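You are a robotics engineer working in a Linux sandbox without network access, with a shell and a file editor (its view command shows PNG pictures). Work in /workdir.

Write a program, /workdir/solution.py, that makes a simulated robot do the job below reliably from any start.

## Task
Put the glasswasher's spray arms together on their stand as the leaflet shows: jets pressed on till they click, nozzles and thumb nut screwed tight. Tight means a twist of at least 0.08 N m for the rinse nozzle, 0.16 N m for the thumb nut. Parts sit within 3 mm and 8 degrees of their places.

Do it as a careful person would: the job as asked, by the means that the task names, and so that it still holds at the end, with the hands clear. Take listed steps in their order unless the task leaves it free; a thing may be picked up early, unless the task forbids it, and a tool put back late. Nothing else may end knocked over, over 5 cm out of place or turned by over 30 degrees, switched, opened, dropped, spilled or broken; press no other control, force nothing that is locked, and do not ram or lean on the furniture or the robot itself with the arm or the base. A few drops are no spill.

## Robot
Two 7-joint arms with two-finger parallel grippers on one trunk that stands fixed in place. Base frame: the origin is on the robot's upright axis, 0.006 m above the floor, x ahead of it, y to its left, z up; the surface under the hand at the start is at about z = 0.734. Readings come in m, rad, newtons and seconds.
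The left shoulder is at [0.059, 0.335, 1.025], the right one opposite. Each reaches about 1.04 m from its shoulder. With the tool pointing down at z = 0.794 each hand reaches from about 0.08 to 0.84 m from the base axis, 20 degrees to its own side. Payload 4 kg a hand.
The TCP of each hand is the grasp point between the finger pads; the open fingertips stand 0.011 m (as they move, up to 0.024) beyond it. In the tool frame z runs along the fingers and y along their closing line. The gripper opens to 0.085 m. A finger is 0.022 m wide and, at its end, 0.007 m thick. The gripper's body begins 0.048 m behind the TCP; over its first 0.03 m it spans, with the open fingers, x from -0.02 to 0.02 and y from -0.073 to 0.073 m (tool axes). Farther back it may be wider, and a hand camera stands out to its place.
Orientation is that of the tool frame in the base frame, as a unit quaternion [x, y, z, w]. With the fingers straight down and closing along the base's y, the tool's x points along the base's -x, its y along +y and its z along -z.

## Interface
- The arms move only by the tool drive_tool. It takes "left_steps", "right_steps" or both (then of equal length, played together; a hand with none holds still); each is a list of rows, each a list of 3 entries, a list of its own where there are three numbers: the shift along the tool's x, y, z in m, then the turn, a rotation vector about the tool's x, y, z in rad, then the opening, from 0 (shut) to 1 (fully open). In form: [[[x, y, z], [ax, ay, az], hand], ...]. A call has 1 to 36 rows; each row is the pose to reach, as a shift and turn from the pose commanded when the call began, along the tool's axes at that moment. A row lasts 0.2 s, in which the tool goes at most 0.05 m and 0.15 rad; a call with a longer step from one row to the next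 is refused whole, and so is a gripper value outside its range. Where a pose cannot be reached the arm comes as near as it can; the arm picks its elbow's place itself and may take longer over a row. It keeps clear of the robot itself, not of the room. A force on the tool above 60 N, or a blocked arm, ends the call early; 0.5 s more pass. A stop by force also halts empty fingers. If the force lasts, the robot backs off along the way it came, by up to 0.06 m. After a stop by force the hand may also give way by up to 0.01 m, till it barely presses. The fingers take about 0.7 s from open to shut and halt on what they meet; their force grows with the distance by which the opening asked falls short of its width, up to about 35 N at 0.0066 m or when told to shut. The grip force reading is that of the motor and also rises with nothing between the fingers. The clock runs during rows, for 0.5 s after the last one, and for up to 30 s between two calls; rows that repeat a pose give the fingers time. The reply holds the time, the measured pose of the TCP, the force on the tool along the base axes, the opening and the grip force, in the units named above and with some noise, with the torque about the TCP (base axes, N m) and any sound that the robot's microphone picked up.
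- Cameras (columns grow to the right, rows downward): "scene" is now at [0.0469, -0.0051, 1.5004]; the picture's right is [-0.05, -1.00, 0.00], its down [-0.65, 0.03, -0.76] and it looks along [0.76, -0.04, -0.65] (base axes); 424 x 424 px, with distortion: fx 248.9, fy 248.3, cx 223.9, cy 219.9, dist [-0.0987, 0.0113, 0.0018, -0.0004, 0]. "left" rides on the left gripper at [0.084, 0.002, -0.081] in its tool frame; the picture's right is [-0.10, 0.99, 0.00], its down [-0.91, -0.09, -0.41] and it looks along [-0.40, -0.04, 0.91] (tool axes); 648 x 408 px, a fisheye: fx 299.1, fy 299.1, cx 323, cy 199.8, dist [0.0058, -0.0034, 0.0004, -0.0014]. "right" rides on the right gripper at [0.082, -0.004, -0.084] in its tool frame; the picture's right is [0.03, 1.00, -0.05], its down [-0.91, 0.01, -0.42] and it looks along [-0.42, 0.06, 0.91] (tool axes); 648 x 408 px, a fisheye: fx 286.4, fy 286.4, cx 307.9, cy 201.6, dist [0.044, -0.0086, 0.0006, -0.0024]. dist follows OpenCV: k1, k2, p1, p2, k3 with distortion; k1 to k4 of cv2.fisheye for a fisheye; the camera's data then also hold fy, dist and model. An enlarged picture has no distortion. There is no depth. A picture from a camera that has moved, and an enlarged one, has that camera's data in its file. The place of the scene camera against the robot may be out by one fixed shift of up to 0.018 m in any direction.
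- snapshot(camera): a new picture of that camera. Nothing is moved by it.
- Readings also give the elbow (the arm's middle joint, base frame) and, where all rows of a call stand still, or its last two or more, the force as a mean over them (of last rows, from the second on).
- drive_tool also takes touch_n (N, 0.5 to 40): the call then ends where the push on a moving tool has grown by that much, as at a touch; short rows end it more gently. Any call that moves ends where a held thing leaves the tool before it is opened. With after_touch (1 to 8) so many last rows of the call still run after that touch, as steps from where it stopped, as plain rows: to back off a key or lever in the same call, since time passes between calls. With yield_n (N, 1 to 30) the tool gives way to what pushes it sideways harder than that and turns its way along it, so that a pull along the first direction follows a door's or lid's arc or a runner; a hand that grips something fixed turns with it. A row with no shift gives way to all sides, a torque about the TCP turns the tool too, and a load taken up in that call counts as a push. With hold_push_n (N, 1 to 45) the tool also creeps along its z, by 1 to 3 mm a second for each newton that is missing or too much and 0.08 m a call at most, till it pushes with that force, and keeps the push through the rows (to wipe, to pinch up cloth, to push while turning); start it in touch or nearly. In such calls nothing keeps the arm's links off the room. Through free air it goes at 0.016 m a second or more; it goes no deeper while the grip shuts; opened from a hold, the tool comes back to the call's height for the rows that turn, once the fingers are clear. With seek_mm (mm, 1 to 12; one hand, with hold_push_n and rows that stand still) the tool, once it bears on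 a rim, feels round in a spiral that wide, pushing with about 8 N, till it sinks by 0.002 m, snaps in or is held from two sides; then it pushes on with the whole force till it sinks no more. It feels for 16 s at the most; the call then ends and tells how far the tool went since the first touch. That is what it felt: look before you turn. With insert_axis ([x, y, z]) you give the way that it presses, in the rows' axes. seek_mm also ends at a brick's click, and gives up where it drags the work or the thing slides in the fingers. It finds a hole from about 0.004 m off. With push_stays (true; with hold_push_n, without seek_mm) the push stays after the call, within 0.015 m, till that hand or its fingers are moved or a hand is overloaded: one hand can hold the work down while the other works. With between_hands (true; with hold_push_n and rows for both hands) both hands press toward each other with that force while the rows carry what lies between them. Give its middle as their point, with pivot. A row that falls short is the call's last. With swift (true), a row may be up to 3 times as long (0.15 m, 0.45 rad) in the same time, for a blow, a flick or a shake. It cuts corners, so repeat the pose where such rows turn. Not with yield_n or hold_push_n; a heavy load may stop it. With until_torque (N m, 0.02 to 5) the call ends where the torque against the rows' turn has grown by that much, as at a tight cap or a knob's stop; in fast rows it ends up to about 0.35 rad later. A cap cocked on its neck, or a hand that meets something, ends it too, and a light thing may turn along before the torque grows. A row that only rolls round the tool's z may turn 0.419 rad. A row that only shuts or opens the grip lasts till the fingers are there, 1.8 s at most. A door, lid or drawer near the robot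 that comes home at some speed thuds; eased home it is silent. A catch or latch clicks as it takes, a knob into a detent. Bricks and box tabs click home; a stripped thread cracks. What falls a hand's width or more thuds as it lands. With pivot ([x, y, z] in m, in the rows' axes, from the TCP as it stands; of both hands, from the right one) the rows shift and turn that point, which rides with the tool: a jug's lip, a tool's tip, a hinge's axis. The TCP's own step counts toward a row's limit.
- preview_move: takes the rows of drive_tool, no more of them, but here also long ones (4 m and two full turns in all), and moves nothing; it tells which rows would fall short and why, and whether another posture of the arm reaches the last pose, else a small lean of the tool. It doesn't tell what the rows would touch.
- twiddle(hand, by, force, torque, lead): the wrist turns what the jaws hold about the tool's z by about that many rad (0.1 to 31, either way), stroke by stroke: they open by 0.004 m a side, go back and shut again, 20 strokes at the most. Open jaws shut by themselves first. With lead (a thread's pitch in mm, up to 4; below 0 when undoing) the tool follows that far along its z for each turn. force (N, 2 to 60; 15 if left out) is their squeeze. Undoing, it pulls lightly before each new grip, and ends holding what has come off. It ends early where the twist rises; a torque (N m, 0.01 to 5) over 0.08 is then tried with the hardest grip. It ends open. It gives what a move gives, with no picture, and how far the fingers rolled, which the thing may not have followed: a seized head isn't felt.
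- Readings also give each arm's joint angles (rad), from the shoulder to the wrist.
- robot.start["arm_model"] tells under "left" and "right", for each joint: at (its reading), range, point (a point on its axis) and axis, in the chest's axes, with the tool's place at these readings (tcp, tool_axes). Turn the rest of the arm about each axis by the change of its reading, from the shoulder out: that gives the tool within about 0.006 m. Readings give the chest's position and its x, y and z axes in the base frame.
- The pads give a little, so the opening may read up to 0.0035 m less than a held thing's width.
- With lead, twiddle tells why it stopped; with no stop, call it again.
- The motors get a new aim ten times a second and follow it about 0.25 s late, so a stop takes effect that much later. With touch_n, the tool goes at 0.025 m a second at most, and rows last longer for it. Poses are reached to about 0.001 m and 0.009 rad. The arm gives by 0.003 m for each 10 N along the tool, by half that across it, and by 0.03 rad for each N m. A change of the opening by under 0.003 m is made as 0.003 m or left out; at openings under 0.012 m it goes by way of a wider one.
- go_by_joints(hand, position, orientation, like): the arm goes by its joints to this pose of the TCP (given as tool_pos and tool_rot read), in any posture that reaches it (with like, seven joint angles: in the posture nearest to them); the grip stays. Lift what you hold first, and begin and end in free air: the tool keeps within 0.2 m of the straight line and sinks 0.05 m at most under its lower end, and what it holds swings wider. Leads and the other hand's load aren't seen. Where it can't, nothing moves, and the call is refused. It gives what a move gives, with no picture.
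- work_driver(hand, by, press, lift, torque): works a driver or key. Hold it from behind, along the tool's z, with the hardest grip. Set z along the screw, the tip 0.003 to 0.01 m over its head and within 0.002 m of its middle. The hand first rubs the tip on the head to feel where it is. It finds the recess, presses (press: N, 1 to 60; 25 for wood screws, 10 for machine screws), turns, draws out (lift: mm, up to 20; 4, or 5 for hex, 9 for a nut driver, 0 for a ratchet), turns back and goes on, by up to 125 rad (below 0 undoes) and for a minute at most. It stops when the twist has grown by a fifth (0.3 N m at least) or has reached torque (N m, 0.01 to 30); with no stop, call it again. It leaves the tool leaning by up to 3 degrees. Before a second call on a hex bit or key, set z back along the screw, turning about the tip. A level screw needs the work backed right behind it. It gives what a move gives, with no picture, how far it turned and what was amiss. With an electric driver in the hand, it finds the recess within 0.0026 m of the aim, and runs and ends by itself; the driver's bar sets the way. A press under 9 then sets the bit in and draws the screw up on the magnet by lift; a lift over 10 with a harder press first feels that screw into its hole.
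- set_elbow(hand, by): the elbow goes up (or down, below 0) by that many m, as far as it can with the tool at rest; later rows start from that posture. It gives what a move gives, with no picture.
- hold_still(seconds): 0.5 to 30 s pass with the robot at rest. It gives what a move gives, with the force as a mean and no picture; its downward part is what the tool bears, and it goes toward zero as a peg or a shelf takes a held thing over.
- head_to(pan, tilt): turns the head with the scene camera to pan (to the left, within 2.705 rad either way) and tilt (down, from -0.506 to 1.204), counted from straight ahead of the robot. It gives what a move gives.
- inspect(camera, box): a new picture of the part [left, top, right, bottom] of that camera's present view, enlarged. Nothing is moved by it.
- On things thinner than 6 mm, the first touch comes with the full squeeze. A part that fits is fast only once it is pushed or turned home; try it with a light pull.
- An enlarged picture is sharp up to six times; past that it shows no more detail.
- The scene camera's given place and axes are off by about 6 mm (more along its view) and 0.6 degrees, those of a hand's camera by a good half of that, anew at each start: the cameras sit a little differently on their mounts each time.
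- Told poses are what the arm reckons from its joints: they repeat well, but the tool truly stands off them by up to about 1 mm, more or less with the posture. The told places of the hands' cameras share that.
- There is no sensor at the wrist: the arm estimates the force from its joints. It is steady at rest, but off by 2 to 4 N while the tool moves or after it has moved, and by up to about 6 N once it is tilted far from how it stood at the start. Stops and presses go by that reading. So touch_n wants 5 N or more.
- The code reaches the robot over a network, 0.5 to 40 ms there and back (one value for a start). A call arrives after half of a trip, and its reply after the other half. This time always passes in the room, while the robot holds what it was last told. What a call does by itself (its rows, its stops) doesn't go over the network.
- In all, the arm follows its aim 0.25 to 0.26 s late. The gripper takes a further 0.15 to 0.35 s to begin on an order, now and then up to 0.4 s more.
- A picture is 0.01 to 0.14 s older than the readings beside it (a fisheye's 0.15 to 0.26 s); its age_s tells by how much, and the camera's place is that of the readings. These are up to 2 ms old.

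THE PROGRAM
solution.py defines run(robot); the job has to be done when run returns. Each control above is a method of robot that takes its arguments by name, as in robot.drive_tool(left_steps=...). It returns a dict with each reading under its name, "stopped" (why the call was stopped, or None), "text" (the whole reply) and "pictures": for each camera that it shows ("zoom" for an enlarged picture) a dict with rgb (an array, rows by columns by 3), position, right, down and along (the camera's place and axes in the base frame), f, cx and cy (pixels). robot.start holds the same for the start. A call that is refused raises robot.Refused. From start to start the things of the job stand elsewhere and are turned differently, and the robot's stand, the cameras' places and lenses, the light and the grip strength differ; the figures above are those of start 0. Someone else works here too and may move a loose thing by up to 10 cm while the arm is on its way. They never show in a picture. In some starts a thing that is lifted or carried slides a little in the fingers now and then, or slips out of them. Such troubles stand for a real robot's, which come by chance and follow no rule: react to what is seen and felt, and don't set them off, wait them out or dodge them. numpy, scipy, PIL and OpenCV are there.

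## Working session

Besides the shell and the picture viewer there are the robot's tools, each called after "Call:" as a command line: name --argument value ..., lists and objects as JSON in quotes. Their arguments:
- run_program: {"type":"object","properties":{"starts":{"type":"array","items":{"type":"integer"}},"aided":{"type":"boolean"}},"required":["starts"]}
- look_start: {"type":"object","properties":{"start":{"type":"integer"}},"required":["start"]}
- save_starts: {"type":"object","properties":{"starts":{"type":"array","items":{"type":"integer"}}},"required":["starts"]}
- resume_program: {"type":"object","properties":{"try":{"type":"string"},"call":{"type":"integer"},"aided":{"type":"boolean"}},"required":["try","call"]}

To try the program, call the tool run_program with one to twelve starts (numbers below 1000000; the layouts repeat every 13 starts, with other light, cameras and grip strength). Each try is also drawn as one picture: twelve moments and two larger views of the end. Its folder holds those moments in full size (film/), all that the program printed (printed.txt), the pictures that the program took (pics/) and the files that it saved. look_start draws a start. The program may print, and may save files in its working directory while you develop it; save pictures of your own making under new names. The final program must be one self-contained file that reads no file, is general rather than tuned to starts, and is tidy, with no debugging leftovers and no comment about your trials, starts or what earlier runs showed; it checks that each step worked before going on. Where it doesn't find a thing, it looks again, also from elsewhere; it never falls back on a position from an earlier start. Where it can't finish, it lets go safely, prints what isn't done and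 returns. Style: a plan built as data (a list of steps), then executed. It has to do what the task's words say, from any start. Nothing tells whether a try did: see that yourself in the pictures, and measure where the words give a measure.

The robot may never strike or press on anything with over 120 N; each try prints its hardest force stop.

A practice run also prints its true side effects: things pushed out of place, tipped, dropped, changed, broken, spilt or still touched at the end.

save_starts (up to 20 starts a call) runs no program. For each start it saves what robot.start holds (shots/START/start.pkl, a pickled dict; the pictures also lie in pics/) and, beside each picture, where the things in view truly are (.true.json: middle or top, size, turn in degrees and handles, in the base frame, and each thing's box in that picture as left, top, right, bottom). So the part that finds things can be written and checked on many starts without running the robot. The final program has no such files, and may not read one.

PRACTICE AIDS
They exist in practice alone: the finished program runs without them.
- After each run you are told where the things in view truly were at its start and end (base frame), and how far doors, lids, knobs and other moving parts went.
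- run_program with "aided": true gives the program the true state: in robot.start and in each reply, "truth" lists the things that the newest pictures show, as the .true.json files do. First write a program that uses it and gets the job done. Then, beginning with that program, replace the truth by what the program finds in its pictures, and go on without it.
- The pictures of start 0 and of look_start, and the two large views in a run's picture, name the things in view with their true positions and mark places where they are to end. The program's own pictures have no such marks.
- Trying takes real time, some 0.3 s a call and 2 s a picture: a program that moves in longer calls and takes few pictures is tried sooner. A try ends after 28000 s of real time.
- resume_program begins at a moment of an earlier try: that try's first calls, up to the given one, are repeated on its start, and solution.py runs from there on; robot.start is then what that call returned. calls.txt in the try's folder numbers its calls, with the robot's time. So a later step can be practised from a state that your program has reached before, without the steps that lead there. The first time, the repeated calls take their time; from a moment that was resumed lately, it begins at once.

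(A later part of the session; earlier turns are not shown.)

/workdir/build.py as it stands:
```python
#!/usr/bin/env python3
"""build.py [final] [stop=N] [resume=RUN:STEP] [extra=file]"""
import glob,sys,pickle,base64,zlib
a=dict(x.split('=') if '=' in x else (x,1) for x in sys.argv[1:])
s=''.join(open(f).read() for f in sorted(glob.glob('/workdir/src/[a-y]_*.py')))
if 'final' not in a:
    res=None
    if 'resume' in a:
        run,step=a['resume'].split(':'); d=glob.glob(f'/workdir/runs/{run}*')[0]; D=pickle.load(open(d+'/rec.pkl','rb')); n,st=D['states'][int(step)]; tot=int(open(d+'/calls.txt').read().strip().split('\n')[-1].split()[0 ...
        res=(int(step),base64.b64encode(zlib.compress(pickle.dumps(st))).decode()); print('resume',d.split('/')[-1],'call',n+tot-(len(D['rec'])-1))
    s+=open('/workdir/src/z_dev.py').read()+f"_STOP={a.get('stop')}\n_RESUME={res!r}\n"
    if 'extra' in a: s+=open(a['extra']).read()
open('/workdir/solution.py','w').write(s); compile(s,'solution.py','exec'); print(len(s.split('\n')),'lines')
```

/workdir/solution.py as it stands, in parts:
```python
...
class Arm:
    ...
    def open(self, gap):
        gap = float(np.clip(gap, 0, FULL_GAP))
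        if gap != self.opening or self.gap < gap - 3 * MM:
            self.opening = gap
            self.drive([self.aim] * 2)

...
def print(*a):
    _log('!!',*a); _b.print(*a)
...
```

```bash
cd /workdir && cat src/h_job.py
```

```text
# ---------------------------------------------------------------- the steps of the job

ARM_SAG, EASY_REACH, ROUGHLY, PROOF_OF_TWIST = 0.062, 0.82, 0.1, 0.7
PUSHES = (13, 18, 22, 26, 30, 34, 39, 44)
AIMS = 0.8 * MM * np.array([ORIGIN, -X, X, Y, -Y, -2 * X])


class Job(Mover):
    """The things that the plan's steps do. Each checks its result and may be called again."""

    def find_trays(self):
        """Finds the trays roughly with the head's camera, before and after the arms draw back."""
        pictures = [self.link.call('snapshot', camera='scene')['pictures']['scene']]
        for arm in self.arms:
            self.park(arm)
        pan, tilt = self.link.robot.start['head pan, tilt']
        for aside in (0, -0.4, 0.4):
            if aside:
                self.link.call('head_to', pan=float(pan + aside), tilt=float(tilt))
                self.link.call('hold_still', seconds=0.5)
            pictures.append(self.link.call('snapshot', camera='scene')['pictures']['scene'])
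            views = [View(picture, camera_pose(picture)) for picture in pictures]
            outlines = tray_outlines(views, self.bench.table, 0.4 * heading(self.ahead), 0.75)
            self.bench.trays = [outline for outline in outlines if norm(outline.mean(axis=0)[:2]) < 1.0][:2]
            if len(self.bench.trays) == 2:
                self.mark_area(self.bench.trays)
                return
        raise Trouble('two trays are not to be seen')

    def outline_tray(self, arm, index):
        """Takes a hand over a tray and measures the tray from there; returns its middle."""
        bench = self.bench
        middle = bench.trays[index].mean(axis=0)
        self.overlook(arm, middle)
        outlines = tray_outlines([arm.look()], bench.table + TRAY_RIM, middle, 0.3)
        if not outlines or norm(outlines[0].mean(axis=0) - middle) > 0.15:
            raise Trouble('a tray is not where it was seen')
        bench.trays[index] = outlines[0]
        self.mark_area(bench.trays)
        return bench.floor(outlines[0].mean(axis=0))

    def calibrate_cameras(self):
        bench = self.bench
        for index in range(len(bench.trays)):
            arm = self.nearest_arm(bench.trays[index].mean(axis=0), self.arms)
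            if arm.calibrated:
                continue
            middle, between = self.outline_tray(arm, index), np.mean(bench.trays, axis=(0, 1))
            view, options = arm.look_at(middle, 0.19), []
            for scale, name in itertools.product([1] if bench.measured else [0.92, 1, 1.08], ('bush', 'wash arm', 'sleeve', 'jet')):
                kind = make_kit(bench.size * scale)[name]
                for score, pose in bench.candidates([view], kind.core, kind.core, kind.colour, middle, 0.15, 2):
                    top = pose @ (kind.height * Z)
                    sights = [way.R @ arm.camera.R[:, 2] for way in self.ways_to_look(arm, top)]
                    if score > 0.4 and sights:
                        worth = 4 * norm(np.std(sights, axis=0)) + 40 * min(kind.radius / scale, 16 * MM) + score
                        options.append((norm(top - between) - worth, name, top))
            if not options:
                raise Trouble('no part is to be seen on a tray')
            self.calibrate(arm, *cheapest(options)[1:])

    def take_stock(self, arm, centre, half):
        """Looks for missing parts in a square of the bench, and more closely at whatever may be one."""
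        bench = self.bench
        if not bench.missing():
            return
        view = arm.look_at(centre, half)
        glimpses = bench.glimpses(view, centre, half)
        while glimpses:
            first = glimpses.pop(0)
            if first.kind not in bench.missing() or bench.taken(first.middle):
                continue
            if first.kind.round:
                alike = [first] + [other for other in glimpses if other.kind.round and norm(other.middle - first.middle) < 12 * MM]
                glimpses = [other for other in glimpses if other not in alike]
                kinds = [kind for kind in bench.missing() if any(other.kind is kind for other in alike)]
                score, part = bench.identify(arm.look_at(first.middle, 40 * MM), kinds, first.middle)
            else:
                score, part = bench.make_out_arm(view, first)
            bench.note(score, part, view.pose.p)

    def survey_trays(self):
        """Looks for the missing parts in the trays, the nearer one first."""
        bench, hand = self.bench, min(self.hands, key=lambda arm: arm.parked).pose.p
        bench.hints = []
        for index in np.argsort(norm(np.mean(bench.trays, axis=1) - hand)):
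            if bench.missing():
                arm = self.nearest_arm(bench.trays[index].mean(axis=0))
                self.take_stock(arm, self.outline_tray(arm, index), 0.19)
        bench.weigh_hints()

    def find_parts(self):
        """Looks over the trays and the stand, and then round them from other sides, till every part is found."""
        self.survey_trays()
        bench = self.bench
        middles = [bench.stand.pose.p] + [bench.floor(tray.mean(axis=0)) for tray in bench.trays]
        asides = [0.08 * heading(self.ahead + angle) for angle in (1.8, -1.8)]
        for aside, middle in [(ORIGIN, middles[0]), *itertools.product(asides, middles)]:
            if bench.missing():
                arm = self.nearest_arm(middle + aside)
                self.overlook(arm, middle + aside)
                for shift in grid(0.14, 0.14)[::2] if aside.any() else NO_SHIFT:
                    self.take_stock(arm, middle + shift, 0.19)
                bench.weigh_hints()
        if bench.missing():
            raise Trouble('not found: ' + ', '.join(kind.name for kind in bench.missing()))

    def find_stand(self):
        between = np.mean(self.bench.trays, axis=(0, 1))
        for shift in (0, -0.08, 0.08):
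            point = between + shift * heading(self.ahead)
            arm = self.nearest_arm(point)
            self.overlook(arm, point)
            if self.bench.find_stand([arm.look_at(point, 0.19)], point, 0.15):
                return
        raise Trouble('the stand is not to be seen')

    def review(self, arm=None):
        """Looks at the whole assembly from above."""
        point = self.bench.stand.pose.p
        arm = arm or self.nearest_arm(point)
        self.overlook(arm, point, 0.35)
        self.bench.track([arm.look_at(point, 0.17)])

    def shortfall(self, pose):
        """How far the farthest peg or stud would be out of easy reach, with the stand at a pose."""
        seats = pose @ (np.vstack([np.outer(PEGS, X), np.outer(STUDS, Y)]) * self.bench.size)
        distances = [norm((seats - arm.shoulder)[:, :2]) for arm in self.hands]
        return float(np.min(distances, axis=0).max()) - EASY_REACH

    def elbow_room(self, pose):
        """How far the stand's plate would be from the trays, and the wash arm from the loose parts."""
        bench = self.bench
        plate = pose @ (grid(1, 1) * PLATE * bench.size)
        blade = pose @ np.outer(np.linspace(-130, 130, 14), bench.size * X)
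        parts = np.vstack([part.points for part in bench.loose if part.kind.round] + [np.full((1, 3), 9.0)])[::3]
        return (-max(inside(tray, corner) for tray in bench.trays for corner in plate),
                norm((parts[:, None] - blade)[..., :2]).min())

    def slide_stand(self, shift):
        bench = self.bench
        if 'wash arm' in bench.fitted:
            arm = self.shove_arm(bench.fitted['wash arm'], shift, 0)
        else:
            grips = [upright(50 * MM * Z, yaw) @ Pose(10 * MM * X) for yaw in np.arange(0, 2 * math.pi, 0.3)]
            arm = self.shove(bench.stand, grips, 2 * bench.stand.kind.radius, shift, 0)
        self.review(arm)

    def shove_arm(self, part, shift, angle):
        places, width, low = BAR_GRIPS[part.kind.name]
        size = self.bench.size
        grips = [upright(np.array([side * x, 0, low]) * size, yaw)
                 for x in (places if angle else places[:1]) for side in (-1, 1) for yaw in (0, math.pi)]
        return self.shove(part, grips, width * size, shift, angle)

    def keep_stand_near(self):
        """Slides the stand nearer if it has been moved out of reach."""
        bench = self.bench
        pose, table = bench.stand.pose, convex(np.vstack(bench.trays))
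        if self.shortfall(pose) < 30 * MM:
            return
        least, options = min(8 * MM, self.elbow_room(pose)[0] - MM), []
        for shift in grid(0.12, 0.01):
            plate, blade = self.elbow_room(pose + shift)
            if min(plate, self.elbow_room(pose + shift / 2)[0]) > least:
                lacks = np.array([2 * self.shortfall(pose + shift), 4 * (55 * MM - inside(table, pose.p + shift)),
                                  25 * MM - plate, 50 * MM - blade])
                options.append((norm(shift) + 2 * lacks.clip(min=0).sum(), shift))
        if norm(cheapest(options)[1]) > 15 * MM:
            self.slide_stand(cheapest(options)[1])

    def true_up(self, tolerance=0.05):
        """Swings the spray arms to the directions that the leaflet shows."""
        bench = self.bench
        for _ in range(7):
            arms = [part for part in bench.fitted.values() if part.seat and not part.kind.round]
            angles = [wrap(bench.stand.pose.yaw + part.seat.yaw - part.pose.yaw, math.pi) for part in arms]
            if max(map(abs, angles), default=0) < tolerance:
                return
            worst = int(np.argmax(np.abs(angles)))
            self.review(self.shove_arm(arms[worst], ORIGIN, np.clip(angles[worst], -0.8, 0.8)))
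        raise Trouble('the spray arms do not stay as the leaflet shows')

    def set_right(self, parts):
        """Takes one of the parts to a free spot and stands it up, or lays it so that it can be stood up next."""
        bench, grasps = self.bench, []
        for part in parts:
            goals = []
            for room, spot in bench.free_spots(part):
                arm = self.nearest_arm(spot)
                cost, outward = norm(spot - part.pose.p) / 0.15 + (50 * MM / room) ** 2, arm.bearing(spot)
                ready = outward + math.pi * (norm((spot - arm.shoulder)[:2]) > 0.58)
                ways = [(30 * tilt ** 2, outward + yaw, tilt) for yaw in np.arange(8) * math.pi / 4 for tilt in (0, 0.2, 0.37)]
                ways += [(40 + 30 * tilt ** 2, ready, LYING + tilt) for tilt in (0, 0.2, 0.37)]
                goals += [(cost + extra, upright(spot, yaw) @ part.kind.rest(tilt)) for extra, yaw, tilt in ways]
            grasps.append(self.choose_grasp(part, self.tipping_holds(part), goals, 30 * MM))
        grasp = cheapest(grasps)
        if not grasp:
            bench.loose = []
            raise Trouble('no hand can get at the part')
        self.pick(grasp)
        self.set_down(grasp.arm, grasp.goal)
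        bench.loose.remove(grasp.part)

    def fetch(self, seat):
        """Takes up a part for a seat. Returns the arm and the part's heading on the stand."""
        bench, kind = self.bench, self.bench.kit[seat.kind]
        self.keep_stand_near()
        home, low_on_spindle = bench.point(seat, seat.z), seat.on == 'stand' and seat.z < 100
        goals = [(150 * drop + (0 if kind.round or step % 12 == 0 else 8 + abs(wrap(step, 12))),
                  upright(home + drop * Z, bench.stand.pose.yaw + seat.yaw + step * math.pi / 12))
                 for step in range(24) for drop in ((0, 20 * MM, 35 * MM) if low_on_spindle else (0,))]
        holds = self.holds(kind, 0.5 if seat.z < 50 and low_on_spindle else 0.15)
        headroom = (seat.tip - seat.z) * bench.size + 20 * MM
        for _ in range(5):
            self.find_parts()
            parts = [part for part in bench.loose if part.kind is kind]
            grasp = cheapest(self.choose_grasp(part, holds, goals, headroom) for part in parts if part.tilt < 0.3)
            if not kind.round and bench.jammed_in(parts[0]) is not None:
                self.pull_free(parts[0])
            elif grasp:
                self.pick(grasp)
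                return grasp.arm, grasp.goal.yaw - bench.stand.pose.yaw
            else:
                self.set_right(parts if kind.round else [])
        raise Trouble(f'no hand can take a {seat.kind} to its place')

    def study(self, arm, where, pose_at):
        """Takes two pictures of a point of the assembly, from about where the hand is to work on it."""
        bench, part, views = self.bench, arm.held, []
        for wide in (True, False):
            point = where()
            self.travel(arm, self.viewpoint(arm, pose_at(point), point, views))
            marks = bench.assembly().skin[:, 0] if wide else point + 30 * MM * spokes(8)
            if part:
                view = arm.look(np.vstack([marks, part.middle + (part.kind.radius + 12 * MM) * spokes(8)]))
                bench.check_held(part, view)
                views.append(view.behind(part.kind.shape.at(part.pose)))
            else:
                views.append(arm.look(marks))
            (bench.track if wide else bench.track_arms)(views)
        return views

    def sagged(self, seat, tip):
        """The pose of the tip of a peg or stud once its arm, which is loose on the spindle, is pressed down."""
        if not seat.x:
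            return Pose(tip)
        arm, size = self.bench.fitted[seat.on], self.bench.size
        outward = np.sign(seat.x) * heading(arm.pose.yaw)
        drop = max(0.0, tip[2] - arm.pose.p[2] - (seat.tip - ARM_SAG * abs(seat.x)) * size)
        way = (seat.tip * size - arm.kind.height / 2) / abs(seat.x * size) * outward - Z
        return Pose(tip + drop * way, turn(ARM_SAG * np.cross(Z, outward)))

    def offer(self, arm, seat, yaw, aside):
        """Lines the held part up over its seat and lowers it as far as it goes or as the hand has room to.

        Returns the pose that the hand came down from, and the height of the seat's tip.
        """
        bench, part = self.bench, arm.held

        def pose_at(point):
            return upright(point, bench.stand.pose.yaw + yaw) @ part.local.inverse

        views = self.study(arm, lambda: bench.point(seat, seat.tip), pose_at)
        seen = bench.sight(bench.fitted[seat.on], bench.point(seat, seat.tip), views)
        tip = self.sagged(seat, seen)
        mouth = tip @ pose_at(ORIGIN) @ Pose(aside)
        over = mouth + ((seen - tip.p) * [0.6, 0.6, 1] + 12 * MM * Z)
        goal = mouth + (seat.z - seat.tip) * bench.size * Z
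        if seat.x or seat.thread:
            goal += -8 * MM * Z
        else:
            goal = self.clear_of(goal + MM * Z, finger_shape(arm.gap + PLAY) + arm.wrist, bench.obstacles(part), 1.5 * MM)
        self.carry(arm, over)
        arm.tuck(arm.line(over, goal))
        arm.glide(over + -6 * MM * Z)
        arm.glide(over + -9 * MM * Z)
        arm.bear_on(goal)
        return over, tip.p[2]

    def work_on(self, arm, seat, yaw):
        """Offers the held part till it has gone down over the tip of its seat.

        A threaded part goes on by too little to tell by its height; it is on if it cannot be moved sideways or up.
        """
        bench, part = self.bench, arm.held
        for aside in AIMS:
            over, tip = self.offer(arm, seat, yaw, aside)
            depth, down = (tip - part.pose.p[2]) / bench.size, arm.pose
            inward = heading(bearing(bench.stand.pose.p - bench.point(seat, 0)) if seat.x else bench.stand.pose.yaw)
            if seat.engaged < depth < (seat.tip - seat.z + 1 if seat.x else math.inf):
                if not seat.thread:
                    return
                arm.drive([down + 0.5 * MM * Z])
                if arm.held_from(inward):
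                    return
            arm.drive(arm.line(arm.aim, over, 4 * MM))
            if arm.lag < -3.5 * MM or arm.held_from(inward):
                arm.drive(arm.line(arm.aim, down, 4 * MM))
                return
        raise Trouble(f'the {seat.kind} does not go on')

    def lower_on(self, arm, seat, yaw):
        """Puts the held part on its seat. If it slips out right over the seat, it may well be on."""
        try:
            self.work_on(arm, seat, yaw)
        except Trouble:
            if not arm.empty or norm((arm.held.pose.p - self.bench.point(seat, seat.tip))[:2]) > 12 * MM:
                raise

    def leave(self, arm, seat):
        """Lets go of a part on its seat and looks whether it sits there."""
        bench, part, parent = self.bench, arm.held, self.bench.fitted[seat.on]
        place = np.array([seat.x, 0, seat.z + seat.thread]) * bench.size
        self.let_go(arm, parent, parent.pose @ upright(place, part.pose.yaw - parent.pose.yaw))
        bench.loose.remove(part)
        bench.fitted[seat.name], part.seat = part, seat
        self.draw_off(arm, part)
        self.see_seated(arm, part)

    def draw_off(self, arm, part):
        """Takes the open fingers straight up off a fitted part."""
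        top = max(self.bench.point(part.seat, part.seat.tip)[2], part.pose.p[2] + part.kind.height)
        arm.lift(max(5 * MM, top + 34 * MM - arm.pose.p[2]), 10 * MM)

    def see_seated(self, arm, part):
        """Notes whether a part has gone down to its seat or to the start of its thread, and else where it stuck."""
        seat, size = part.seat, self.bench.size
        height = self.check_seat(arm, seat, seat.thread * size + 3 * MM)
        part.seated = part.fast or height < seat.thread * size + 3 * MM
        part.local.p[2] = seat.z * size + (seat.thread * size if part.seated else height)

    def ease_down(self, part):
        """Takes hold again of a round part that has stuck over its seat, and lowers it."""
        seat, width = part.seat, 2 * part.kind.radius
        arm, hold, _ = self.choose_stance(part, lambda lean: grip_pose(width, lean, 4 * MM), width + PLAY, 0)
        self.close_in(arm, hold + self.stand_over(arm, part, hold, width + PLAY))
        arm.shut_on(width)
        arm.feel(hold + self.bench.point(seat, seat.z) + part.kind.height * Z)
        arm.open(width + PLAY)
        self.draw_off(arm, part)
        self.see_seated(arm, part)

    def check_seat(self, arm, seat, limit):
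        """How far a part stands over its seat, from as many views as it takes to see it under the limit."""
        bench, part = self.bench, self.bench.fitted[seat.name]
        views, heights = [], []
        arm.open(FULL_GAP)
        for slant in (0.45, 0.5, 0.55):
            self.travel(arm, self.viewpoint(arm, arm.aim, part.pose @ (part.kind.height * Z), views, slant))
            views.append(arm.look(bench.assembly().skin[:, 0]))
            bench.track(views)
            heights += bench.heights_on(seat, views)
            if heights and heights[-1] < limit:
                break
        if heights:
            return heights[-1]
        if not part.fast:
            del bench.fitted[seat.name]
        raise Trouble(f'the {part.kind.name} is not to be seen on its seat')

    def put_on(self, seat):
        """Puts a part on the spindle, or loosely on its thread."""
        fitted = self.bench.fitted
        if seat.name not in fitted:
            arm, yaw = self.fetch(seat)
            self.lower_on(arm, seat, yaw)
            self.leave(arm, seat)
        elif not fitted[seat.name].seated:
            self.see_seated(self.nearest_arm(self.bench.stand.pose.p), fitted[seat.name])
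        part = fitted[seat.name]
        if not part.seated and part.kind.round:
            self.ease_down(part)
        if not part.seated:
            raise Trouble(f'the {part.kind.name} has not gone down to its seat')
        self.true_up(ROUGHLY)

    def press(self, arm, seat, clicks, forces):
        """Pushes on a jet harder and harder till a click is heard, then eases off; tells whether it came.

        Out beyond the stand's plate the push is aimed inward, so that the stand does not tip.
        """
        bench, start = self.bench, arm.pose
        inward = heading(bearing(bench.stand.pose.p - bench.point(seat, 0)))
        way = unit((0.45 if abs(seat.x) > PLATE[0] else ARM_SAG) * inward - Z)
        for force in forces:
            if self.link.clicks > clicks or start.p[2] - arm.pose.p[2] > 10 * MM:
                break
            arm.push(way, force, 4)
        arm.ease_off(way)
        return self.link.clicks > clicks

    def click_on(self, seat):
        """Presses a jet on to its peg till it clicks: in the grip, or else with the shut fingertips."""
        bench = self.bench
        if seat.name not in bench.fitted:
            arm, yaw = self.fetch(seat)
            clicks = self.link.clicks
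            self.lower_on(arm, seat, yaw)
            arm.held.fast = not arm.empty and self.press(arm, seat, clicks, PUSHES[:-2])
            self.leave(arm, seat)
        jet = bench.fitted[seat.name]
        if not jet.fast:
            arm, hold, _ = self.choose_stance(jet, lambda lean: push_pose(lean, jet.kind.height + 4 * MM), 0, 0)
            top = self.stand_over(arm, jet, hold, 0)
            clicks = self.link.clicks
            arm.feel(hold + (top - 22 * MM * Z))
            jet.fast = self.press(arm, seat, clicks, PUSHES)
            arm.lift(30 * MM, 5 * MM)
            self.check_seat(arm, seat, 3 * MM)
            if not jet.fast:
                raise Trouble('the jet does not click')
        self.true_up(ROUGHLY)

    def stand_over(self, arm, part, hold, gap):
        """Takes a hand over a fitted part; returns the middle of the part's top."""
        top = part.kind.height * Z
        arm.open(FULL_GAP / 2)
        views = self.study(arm, lambda: part.pose @ top, lambda point: hold + point)
        seen = self.bench.sight(part, part.pose @ top, views)
        arm.open(gap)
        self.carry(arm, hold + (seen + top + 2 * MM * Z))
        return seen

    def stroke(self, arm, part, start, axis, swing, sink):
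        """Turns a part clockwise in a light grip, which slips when it is home, and swings back open."""
        width, shares = 2 * part.kind.radius, np.linspace(0, 1, math.ceil(swing / 0.13) + 1)
        arm.opening = width - 4 * MM
        arm.follow([start.turned(-share * swing * Z, axis) + -share * sink * Z for share in shares])
        if arm.reading('gripper_force') < 6:
            raise Trouble(f'the {part.kind.name} is not between the fingers')
        arm.opening = width + 9 * MM
        arm.follow([arm.aim] + [start.turned(-share * swing * Z, axis) + -sink * Z for share in shares[-2::-1]])

    def try_twist(self, arm, part, axis, swing):
        """Swings on, then turns a part a little in the hardest grip; returns the torque that it withstood.

        On a spray arm, which turns freely, the torque also shows as a sideways force.
        """
        start, width = arm.aim, 2 * part.kind.radius
        to_middle = [start.turned(-angle * Z, axis) for angle in np.linspace(0, swing, 2 + int(swing / 0.13))]
        arm.follow(to_middle)
        arm.shut_on(width)
        arm.drive([to_middle[-1].turned(-angle * Z, axis) for angle in (0.08, 0.16, 0.24)])
        wound = arm.load
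        arm.open(width + 9 * MM)
        force, torque = wound - arm.load
        arm.follow(to_middle[::-1])
        if part.seat.x:
            torque = (torque + np.cross(force, axis - self.bench.stand.pose.p)) / 2
        return torque[2]

    def screw_tight(self, seat):
        """Turns a nozzle or the nut down its thread till it withstands well over the torque asked for."""
        self.put_on(seat)
        bench, part = self.bench, self.bench.fitted[seat.name]
        if part.fast:
            return
        home, gap = np.array([seat.x, 0, seat.z]) * bench.size, 2 * part.kind.radius + PLAY
        travel, lead = max(0.0, part.local.p[2] - home[2]), seat.pitch * bench.size
        arm, hold, swing = self.choose_stance(part, lambda lean: grip_pose(gap - PLAY, lean, 4 * MM), gap, travel / lead + 1)
        top = self.stand_over(arm, part, hold, gap)
        turning = [(hold + top).turned(-angle * Z, top) for angle in np.arange(0.1, swing + 0.05, 0.1)]
        self.close_in(arm, hold + top, turning)
        swing = min(swing, max(0.6, 0.1 * arm.clear_run(arm.angles, turning)))
        sink, excess, shares = lead * swing / (2 * math.pi), 0.0, itertools.cycle((0.42, 0.3, 0.54))
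        for sunk in np.arange(0, travel + 2.5 * lead, sink):
            self.stroke(arm, part, hold + (top - min(sunk, travel) * Z), top, swing, np.clip(travel - sunk, 0, sink))
            if sunk + sink > travel + 0.2 * lead:
                excess += max(0.0, self.try_twist(arm, part, top, next(shares) * swing) / seat.torque - 1)
            if excess > PROOF_OF_TWIST:
                break
        arm.lift(travel + part.kind.height + 12 * MM, 8 * MM)
        part.local = upright(home)
        height = self.check_seat(arm, seat, 2 * MM)
        part.fast = excess > PROOF_OF_TWIST and height < 3 * MM
        if not part.fast:
            part.local += height * Z
            raise Trouble(f'the {part.kind.name} is not screwed home')
        self.true_up(ROUGHLY)

    def put_back(self, arm):
        """Puts the held part down where it came from or, if that has failed, on whatever is under it."""
        part = arm.held
        place, part.came_from = part.came_from, None
        if place:
            self.set_down(arm, place)
        else:
            arm.feel(arm.aim + (self.bench.floor(part.pose.p) - part.pose.p), 6, 4 * MM)
            self.let_go(arm)

    def free_hands(self):
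        """Puts back what a hand holds, and takes it up over the work."""
        for arm in self.arms:
            part = arm.held
            if not arm.empty:
                self.put_back(arm)
            if part in self.bench.loose:
                self.bench.loose.remove(part)
            arm.held = None
            arm.open(max(arm.opening, arm.gap + PLAY / 2))
            self.rise(arm)

    def withdraw(self):
        self.free_hands()
        for arm in self.arms:
            self.park(arm)

    def recover(self):
        """Frees the hands after a trouble; whatever may have shifted is looked at anew."""
        bench, hands = self.bench, [arm.pose.p for arm in self.arms if not arm.parked]
        self.free_hands()
        bench.loose = [part for part in bench.loose if all(norm((part.pose.p - hand)[:2]) > 0.13 for hand in hands)]
        if bench.fitted:
            self.review()
```

```bash
cd /workdir && cat tmp/sum.py | head -50; python3 tmp/sum.py 041 2>&1 | cut -c1-260 | head -90
```

```text
"""per-run metrics from dev logs"""
import sys,re,glob,numpy as np
for d in sorted(glob.glob(f'/workdir/runs/{sys.argv[1]}*')):
    t=open(d+'/log.txt').read(); F=lambda p:re.findall(p,t); out=[]; felt=None
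    for n,a,dep,foot in F(r'offer (.*?) aside \[(.*?)\] depth (\S+) foot (\S+)'):
        if '6.5' in a: felt=float(foot); out.append(f'({dep})')
        elif 'noz' in n or 'nut' in n: out[-1]+=f'{n[0]}{felt-float(foot):.1f}'
        else: out.append(f'{float(dep):.0f}')
    lo=lambda p:min(map(float,F(p)),default=9)
    print(d.split('/')[-1][9:],'offers',*out,'| push',*[m for m in F(r"hold_push_n': (\d+)\} \{'heard': '\w*snap")],'| twist',*F(r'try_twist (\S+)'),'| strokes',len(F(r'  stroke ')),'hops',len(F('go_by')))
    print('     heights',*F(r'heights_on \[(-?\d+\.\d)\]'),'| min: loose %.2f held %.2f stand %.2f arm %.2f on %.2f'%tuple(lo(p) for p in(r'search check_loose \[(\S{4})',r'\n    check_held (\S+)',r'search track \[(\S{4})',r'search track_arm \[(\S{4})',r'search heights_on \[(\S{4})')),F(r'== end.*wall (\d+)'),*set(F(r"heard': '(?!snap')(.*?)'")),*set(F('blocked|REFUSED')))
Traceback (most recent call last):
  File "/workdir/tmp/sum.py", line 7, in <module>
    elif 'noz' in n or 'nut' in n: out[-1]+=f'{n[0]}{felt-float(foot):.1f}'
                                                     ~~~~^~~~~~~~~~~~
TypeError: unsupported operand type(s) for -: 'NoneType' and 'float'
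```

```bash
cd /workdir && ./build.py final && awk 'length>120{print FILENAME":"FNR": "length}' src/[a-y]_*.py; python3 -m pyflakes solution.py 2>&1 | head; python3 - <<'E'
import ast,re,collections
s=open('/workdir/solution.py').read(); t=ast.parse(s)
names=collections.Counter(re.findall(r'[A-Za-z_]\w*',s))
for n in ast.walk(t):
    if isinstance(n,(ast.FunctionDef,ast.ClassDef)) and names[n.name]<2: print('unused def',n.name)
    if isinstance(n,ast.Name) and isinstance(n.ctx,ast.Store) and names[n.id]<2: print('unused',n.id,n.lineno)
    if isinstance(n,ast.Attribute) and isinstance(n.ctx,ast.Store) and names[n.attr]<2: print('unused attr',n.attr)
for f in ast.walk(t):
    if isinstance(f,ast.FunctionDef):
        st={n.id for n in ast.walk(f) if isinstance(n,ast.Name) and isinstance(n.ctx,ast.Store)}|{a.arg for a in f.args.args}
        ld={n.id for n in ast.walk(f) if isinstance(n,ast.Name) and isinstance(n.ctx,ast.Load)}
        if st-ld-{'_','self'}: print(f.name,st-ld-{'_','self'})
E
```

```text
2229 lines
src/d_vision.py:190: 123
src/e_arm.py:59: 121
src/f_bench.py:77: 122
src/f_bench.py:93: 121
src/f_bench.py:212: 125
src/f_bench.py:215: 134
src/f_bench.py:256: 135
src/g_moves.py:105: 126
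src/g_moves.py:110: 122
src/g_moves.py:129: 123
src/g_moves.py:132: 129
src/g_moves.py:211: 127
src/g_moves.py:233: 122
src/g_moves.py:257: 122
src/g_moves.py:335: 122
src/h_job.py:50: 132
src/h_job.py:74: 131
src/h_job.py:193: 127
src/h_job.py:273: 122
src/h_job.py:461: 125
python3.13: No module named pyflakes
unused def __matmul__
```

```bash
cd /workdir && sed -i "s/        if '6.5' in a: felt=float(foot); out.append(f'({dep})')/        if 0: pass/; s/out\[-1\]+=f'{n\[0\]}{felt-float(foot):.1f}'/out.append(n[0]+dep)/" tmp/sum.py && python3 tmp/sum.py 041 2>&1 | cut -c1-300; grep -h held_from runs/041*/log.txt | awk '{print $2,$3}' | tr '\n' ';'; grep -h '!!' runs/041*/log.txt | sort | uniq -c
```

```text
27 offers 104 93 6 6 6 6 71 44 n1.8 n4.7 24 t5.0 | push 22 13 30 30 | twist 0.20 0.05 0.20 0.35 | strokes 46 hops 53
     heights 3.8 0.1 2.0 2.2 0.5 0.4 0.7 0.6 0.8 5.7 2.9 0.3 -0.2 1.1 6.1 -0.9 | min: loose 0.01 held 0.56 stand 0.44 arm 0.34 on 0.51 ['1890']
28 offers 118 103 6 6 6 7 79 48 n4.2 n-0.7 n1.6 27 t5.3 | push 13 18 18 26 | twist 0.27 0.30 0.89 | strokes 56 hops 67
     heights 3.4 0.9 0.8 1.3 1.4 0.5 0.8 1.5 -0.6 3.5 5.0 2.6 1.0 2.6 1.0 0.8 7.5 0.2 | min: loose 0.65 held 0.44 stand 0.41 arm 0.44 on 0.56 ['1996']
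29 offers 117 103 6 6 6 6 79 48 n3.5 n4.0 27 t4.9 | push 26 26 22 26 | twist -0.01 0.05 0.15 0.00 -0.04 0.25 0.65 | strokes 49 hops 45
     heights 1.7 0.1 4.5 4.1 0.6 1.7 1.2 3.8 2.5 2.7 0.1 4.7 6.6 4.0 0.6 0.6 0.7 7.8 -0.7 | min: loose 0.66 held 0.38 stand 0.42 arm 0.37 on 0.53 ['1966']
30 offers 109 95 6 6 6 7 74 44 n2.9 n4.5 26 t4.3 | push 22 22 22 26 | twist 0.29 0.17 0.53 | strokes 42 hops 52
     heights 0.4 2.1 0.6 1.5 2.2 0.7 2.5 1.1 5.3 5.8 0.3 0.4 4.3 1.0 7.2 -1.2 | min: loose 0.59 held 0.48 stand 0.36 arm 0.37 on 0.46 ['1913']
31 offers 114 100 6 1 7 8 6 75 47 n4.9 n5.8 16 26 t5.2 t7.4 | push 18 22 18 22 | twist 0.13 0.27 0.20 0.23 0.47 | strokes 52 hops 60
     heights 3.0 -1.6 1.1 0.7 0.2 0.3 -0.2 -0.8 1.6 4.9 -0.2 0.1 -0.8 4.9 -2.3 | min: loose 0.62 held 0.46 stand 0.34 arm 0.34 on 0.54 ['2160']
32 offers 115 99 7 7 7 5 77 47 n3.3 n5.1 27 t4.1 t6.4 | push 18 22 22 26 | twist 0.01 0.24 0.19 0.84 | strokes 57 hops 47
     heights 1.8 1.1 3.6 3.6 1.8 1.7 0.2 3.7 3.4 1.5 1.0 -1.9 5.4 3.6 -0.5 -0.5 2.8 6.8 -1.5 | min: loose 0.65 held 0.41 stand 0.37 arm 0.34 on 0.49 ['1977']
34 offers 112 98 7 6 8 8 75 46 n3.6 n3.8 26 t5.9 | push 26 22 30 13 | twist 0.37 0.25 0.36 | strokes 47 hops 34
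     heights 0.6 0.0 1.4 1.5 0.9 0.0 1.6 0.9 2.9 4.1 0.6 1.3 0.6 5.5 -0.9 | min: loose 0.76 held 0.48 stand 0.36 arm 0.42 on 0.51 ['1810']
35 offers 117 103 7 7 7 6 78 47 n3.4 n4.4 28 t6.6 | push 18 18 22 22 | twist 0.17 0.46 0.39 | strokes 47 hops 34
     heights 1.6 0.1 1.6 1.6 0.1 0.9 0.7 0.9 3.5 6.1 3.7 0.9 0.8 -0.1 7.2 -0.2 | min: loose 0.64 held 0.49 stand 0.42 arm 0.38 on 0.48 ['1777']
36 offers 112 98 7 6 7 7 75 45 n3.7 n-0.7 n3.9 26 t3.9 | push 22 22 18 26 | twist 0.27 0.03 0.08 0.31 0.56 | strokes 44 hops 33
     heights 1.2 -0.1 2.1 1.0 0.7 1.2 0.4 -0.5 2.9 3.7 -0.4 0.1 2.3 6.7 -0.4 | min: loose 0.65 held 0.41 stand 0.38 arm 0.36 on 0.46 ['1840']
37 offers 113 99 6 6 7 7 76 46 n0.9 n2.5 26 t2.9 | push 13 22 22 18 | twist -0.02 0.07 0.28 0.01 0.09 0.18 0.31 | strokes 50 hops 52
     heights 0.9 2.7 2.5 1.0 2.4 0.7 0.8 2.2 2.3 8.3 2.5 0.1 -0.1 0.2 8.3 -0.1 | min: loose 0.72 held 0.47 stand 0.43 arm 0.36 on 0.50 ['1868']
38 offers 116 102 8 7 7 8 78 48 n3.8 n5.0 27 t5.0 | push 22 18 30 22 | twist 0.20 0.17 0.57 | strokes 46 hops 49
     heights 0.1 -1.0 2.2 1.1 0.6 0.6 0.3 1.2 4.6 3.3 2.4 1.3 -0.9 0.2 6.3 -0.8 | min: loose 0.64 held 0.46 stand 0.40 arm 0.38 on 0.49 ['1832']
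39 offers 122 107 6 7 6 7 83 50 n3.4 n4.0 28 t5.1 | push 22 18 18 30 | twist 0.07 0.32 0.29 0.47 | strokes 50 hops 52
     heights 2.4 1.1 2.1 0.8 1.9 -0.1 2.1 3.7 1.7 4.8 3.0 2.5 0.1 0.4 0.8 9.3 0.8 | min: loose 0.68 held 0.45 stand 0.38 arm 0.34 on 0.53 ['1958']
True 0.8;True 0.2;True 0.1;True 0.6;False 4.5;False 6.5;True 0.2;True 0.1;True 0.9;True 0.5;True 0.1;True 0.7;True 0.5;True 0.8;False 6.2;True 0.0;True 0.5;False 6.0;False 5.8;False 6.0;True 0.9;True 0.8;True 0.2;False 5.7;False 6.8;True 0.1;True 0.6;True 0.3;True 0.1;True 0.6;True 0.4;True 0.7;True 0.7;False 5.8;False 5.7;True 0.2;True 0.1;True 1.0;True 0.3;True 0.1;True 0.8;True 0.2;True 0.1;True 1.3;True 0.3;True 0.0;     12 !! The spray arms are assembled.
      1 !! calibrate the hand cameras: the wash arm is not where it was seen
      1 !! put on the sleeve: the sleeve is not where it was seen
```

```bash
cd /workdir && cat tmp/ed.py; ls runs | tail -14; ls runs/041_start27; cat runs/041_start27/printed.txt; for f in d_vision:190 e_arm:59 f_bench:77 f_bench:93 f_bench:212 f_bench:215 f_bench:256 g_moves:105 g_moves:110 g_moves:129 g_moves:132 g_moves:211 g_moves:233 g_moves:257 g_moves:335 h_job:50 h_job:74 h_job:193 h_job:273 h_job:461; do sed -n "${f#*:}p" src/${f%:*}.py | cut -c1-50; done
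```

```text
def ed(f,*pairs):
    f='/workdir/src/'+f.removesuffix('.py')+'.py'; s=open(f).read()
    for a,b in zip(pairs[::2],pairs[1::2]):
        assert s.count(a)==1,(f,s.count(a),a); s=s.replace(a,b)
    open(f,'w').write(s)
def fn(f,name,new):
    """replace a def (any indent) by new text"""
    import re
    f='/workdir/src/'+f.removesuffix('.py')+'.py'; L=open(f).read().split('\n')
    i=[k for k,l in enumerate(L) if re.match(r'\s*def '+name+r'\(',l)]; assert len(i)==1,(name,i); i=i[0]
    ind=len(L[i])-len(L[i].lstrip()); j=i+1
    while j<len(L) and (not L[j].strip() or len(L[j])-len(L[j].lstrip())>ind): j+=1
    while not L[j-1].strip(): j-=1
    L[i:j]=new.strip('\n').split('\n') if new.strip() else []
    if not new.strip():
        while i<len(L) and not L[i].strip() and not L[i-1].strip() and (ind or not L[i-2].strip()): del L[i]
    open(f,'w').write('\n'.join(L))
039_start22
040_start24
041_start27
041_start28
041_start29
041_start30
041_start31
041_start32
041_start34
041_start35
041_start36
041_start37
041_start38
041_start39
calls.txt
film
film.png
log.txt
pics
printed.txt
rec.pkl
solution.py
put on the sleeve: the sleeve is not where it was seen
The spray arms are assembled.
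            scores *= 0.2 + 0.8 * sample(view.colo
        """How far the tool stands over its aim. T
        for room, point in ranked([(norm((obstacle
        return sum((thing.kind.shape.at(thing.pose
        on_axis = [thing for thing in self.fitted.
        score, pose = search(past_arms, shape, pos
        score, pose = search(views, kind.core, pos
        return min(arms or self.hands, key=lambda 
        for lean, aside, back in itertools.product
            candidate = self.clear_of(arm.within_r
            hidden = (body.hides(candidate.inverse
            holds += [(cost + ((lean - best_lean) 
                (effort + self.cost(arm, pose @ ho
                options.append((effort + costs[las
        slope, heel = (TRAY_RIM - TRAY_FLOOR) / (2
            for scale, name in itertools.product([
                alike = [first] + [other for other
                ways = [(30 * tilt ** 2, outward +
            goal = self.clear_of(goal + MM * Z, fi
        arm, hold, swing = self.choose_stance(part
```

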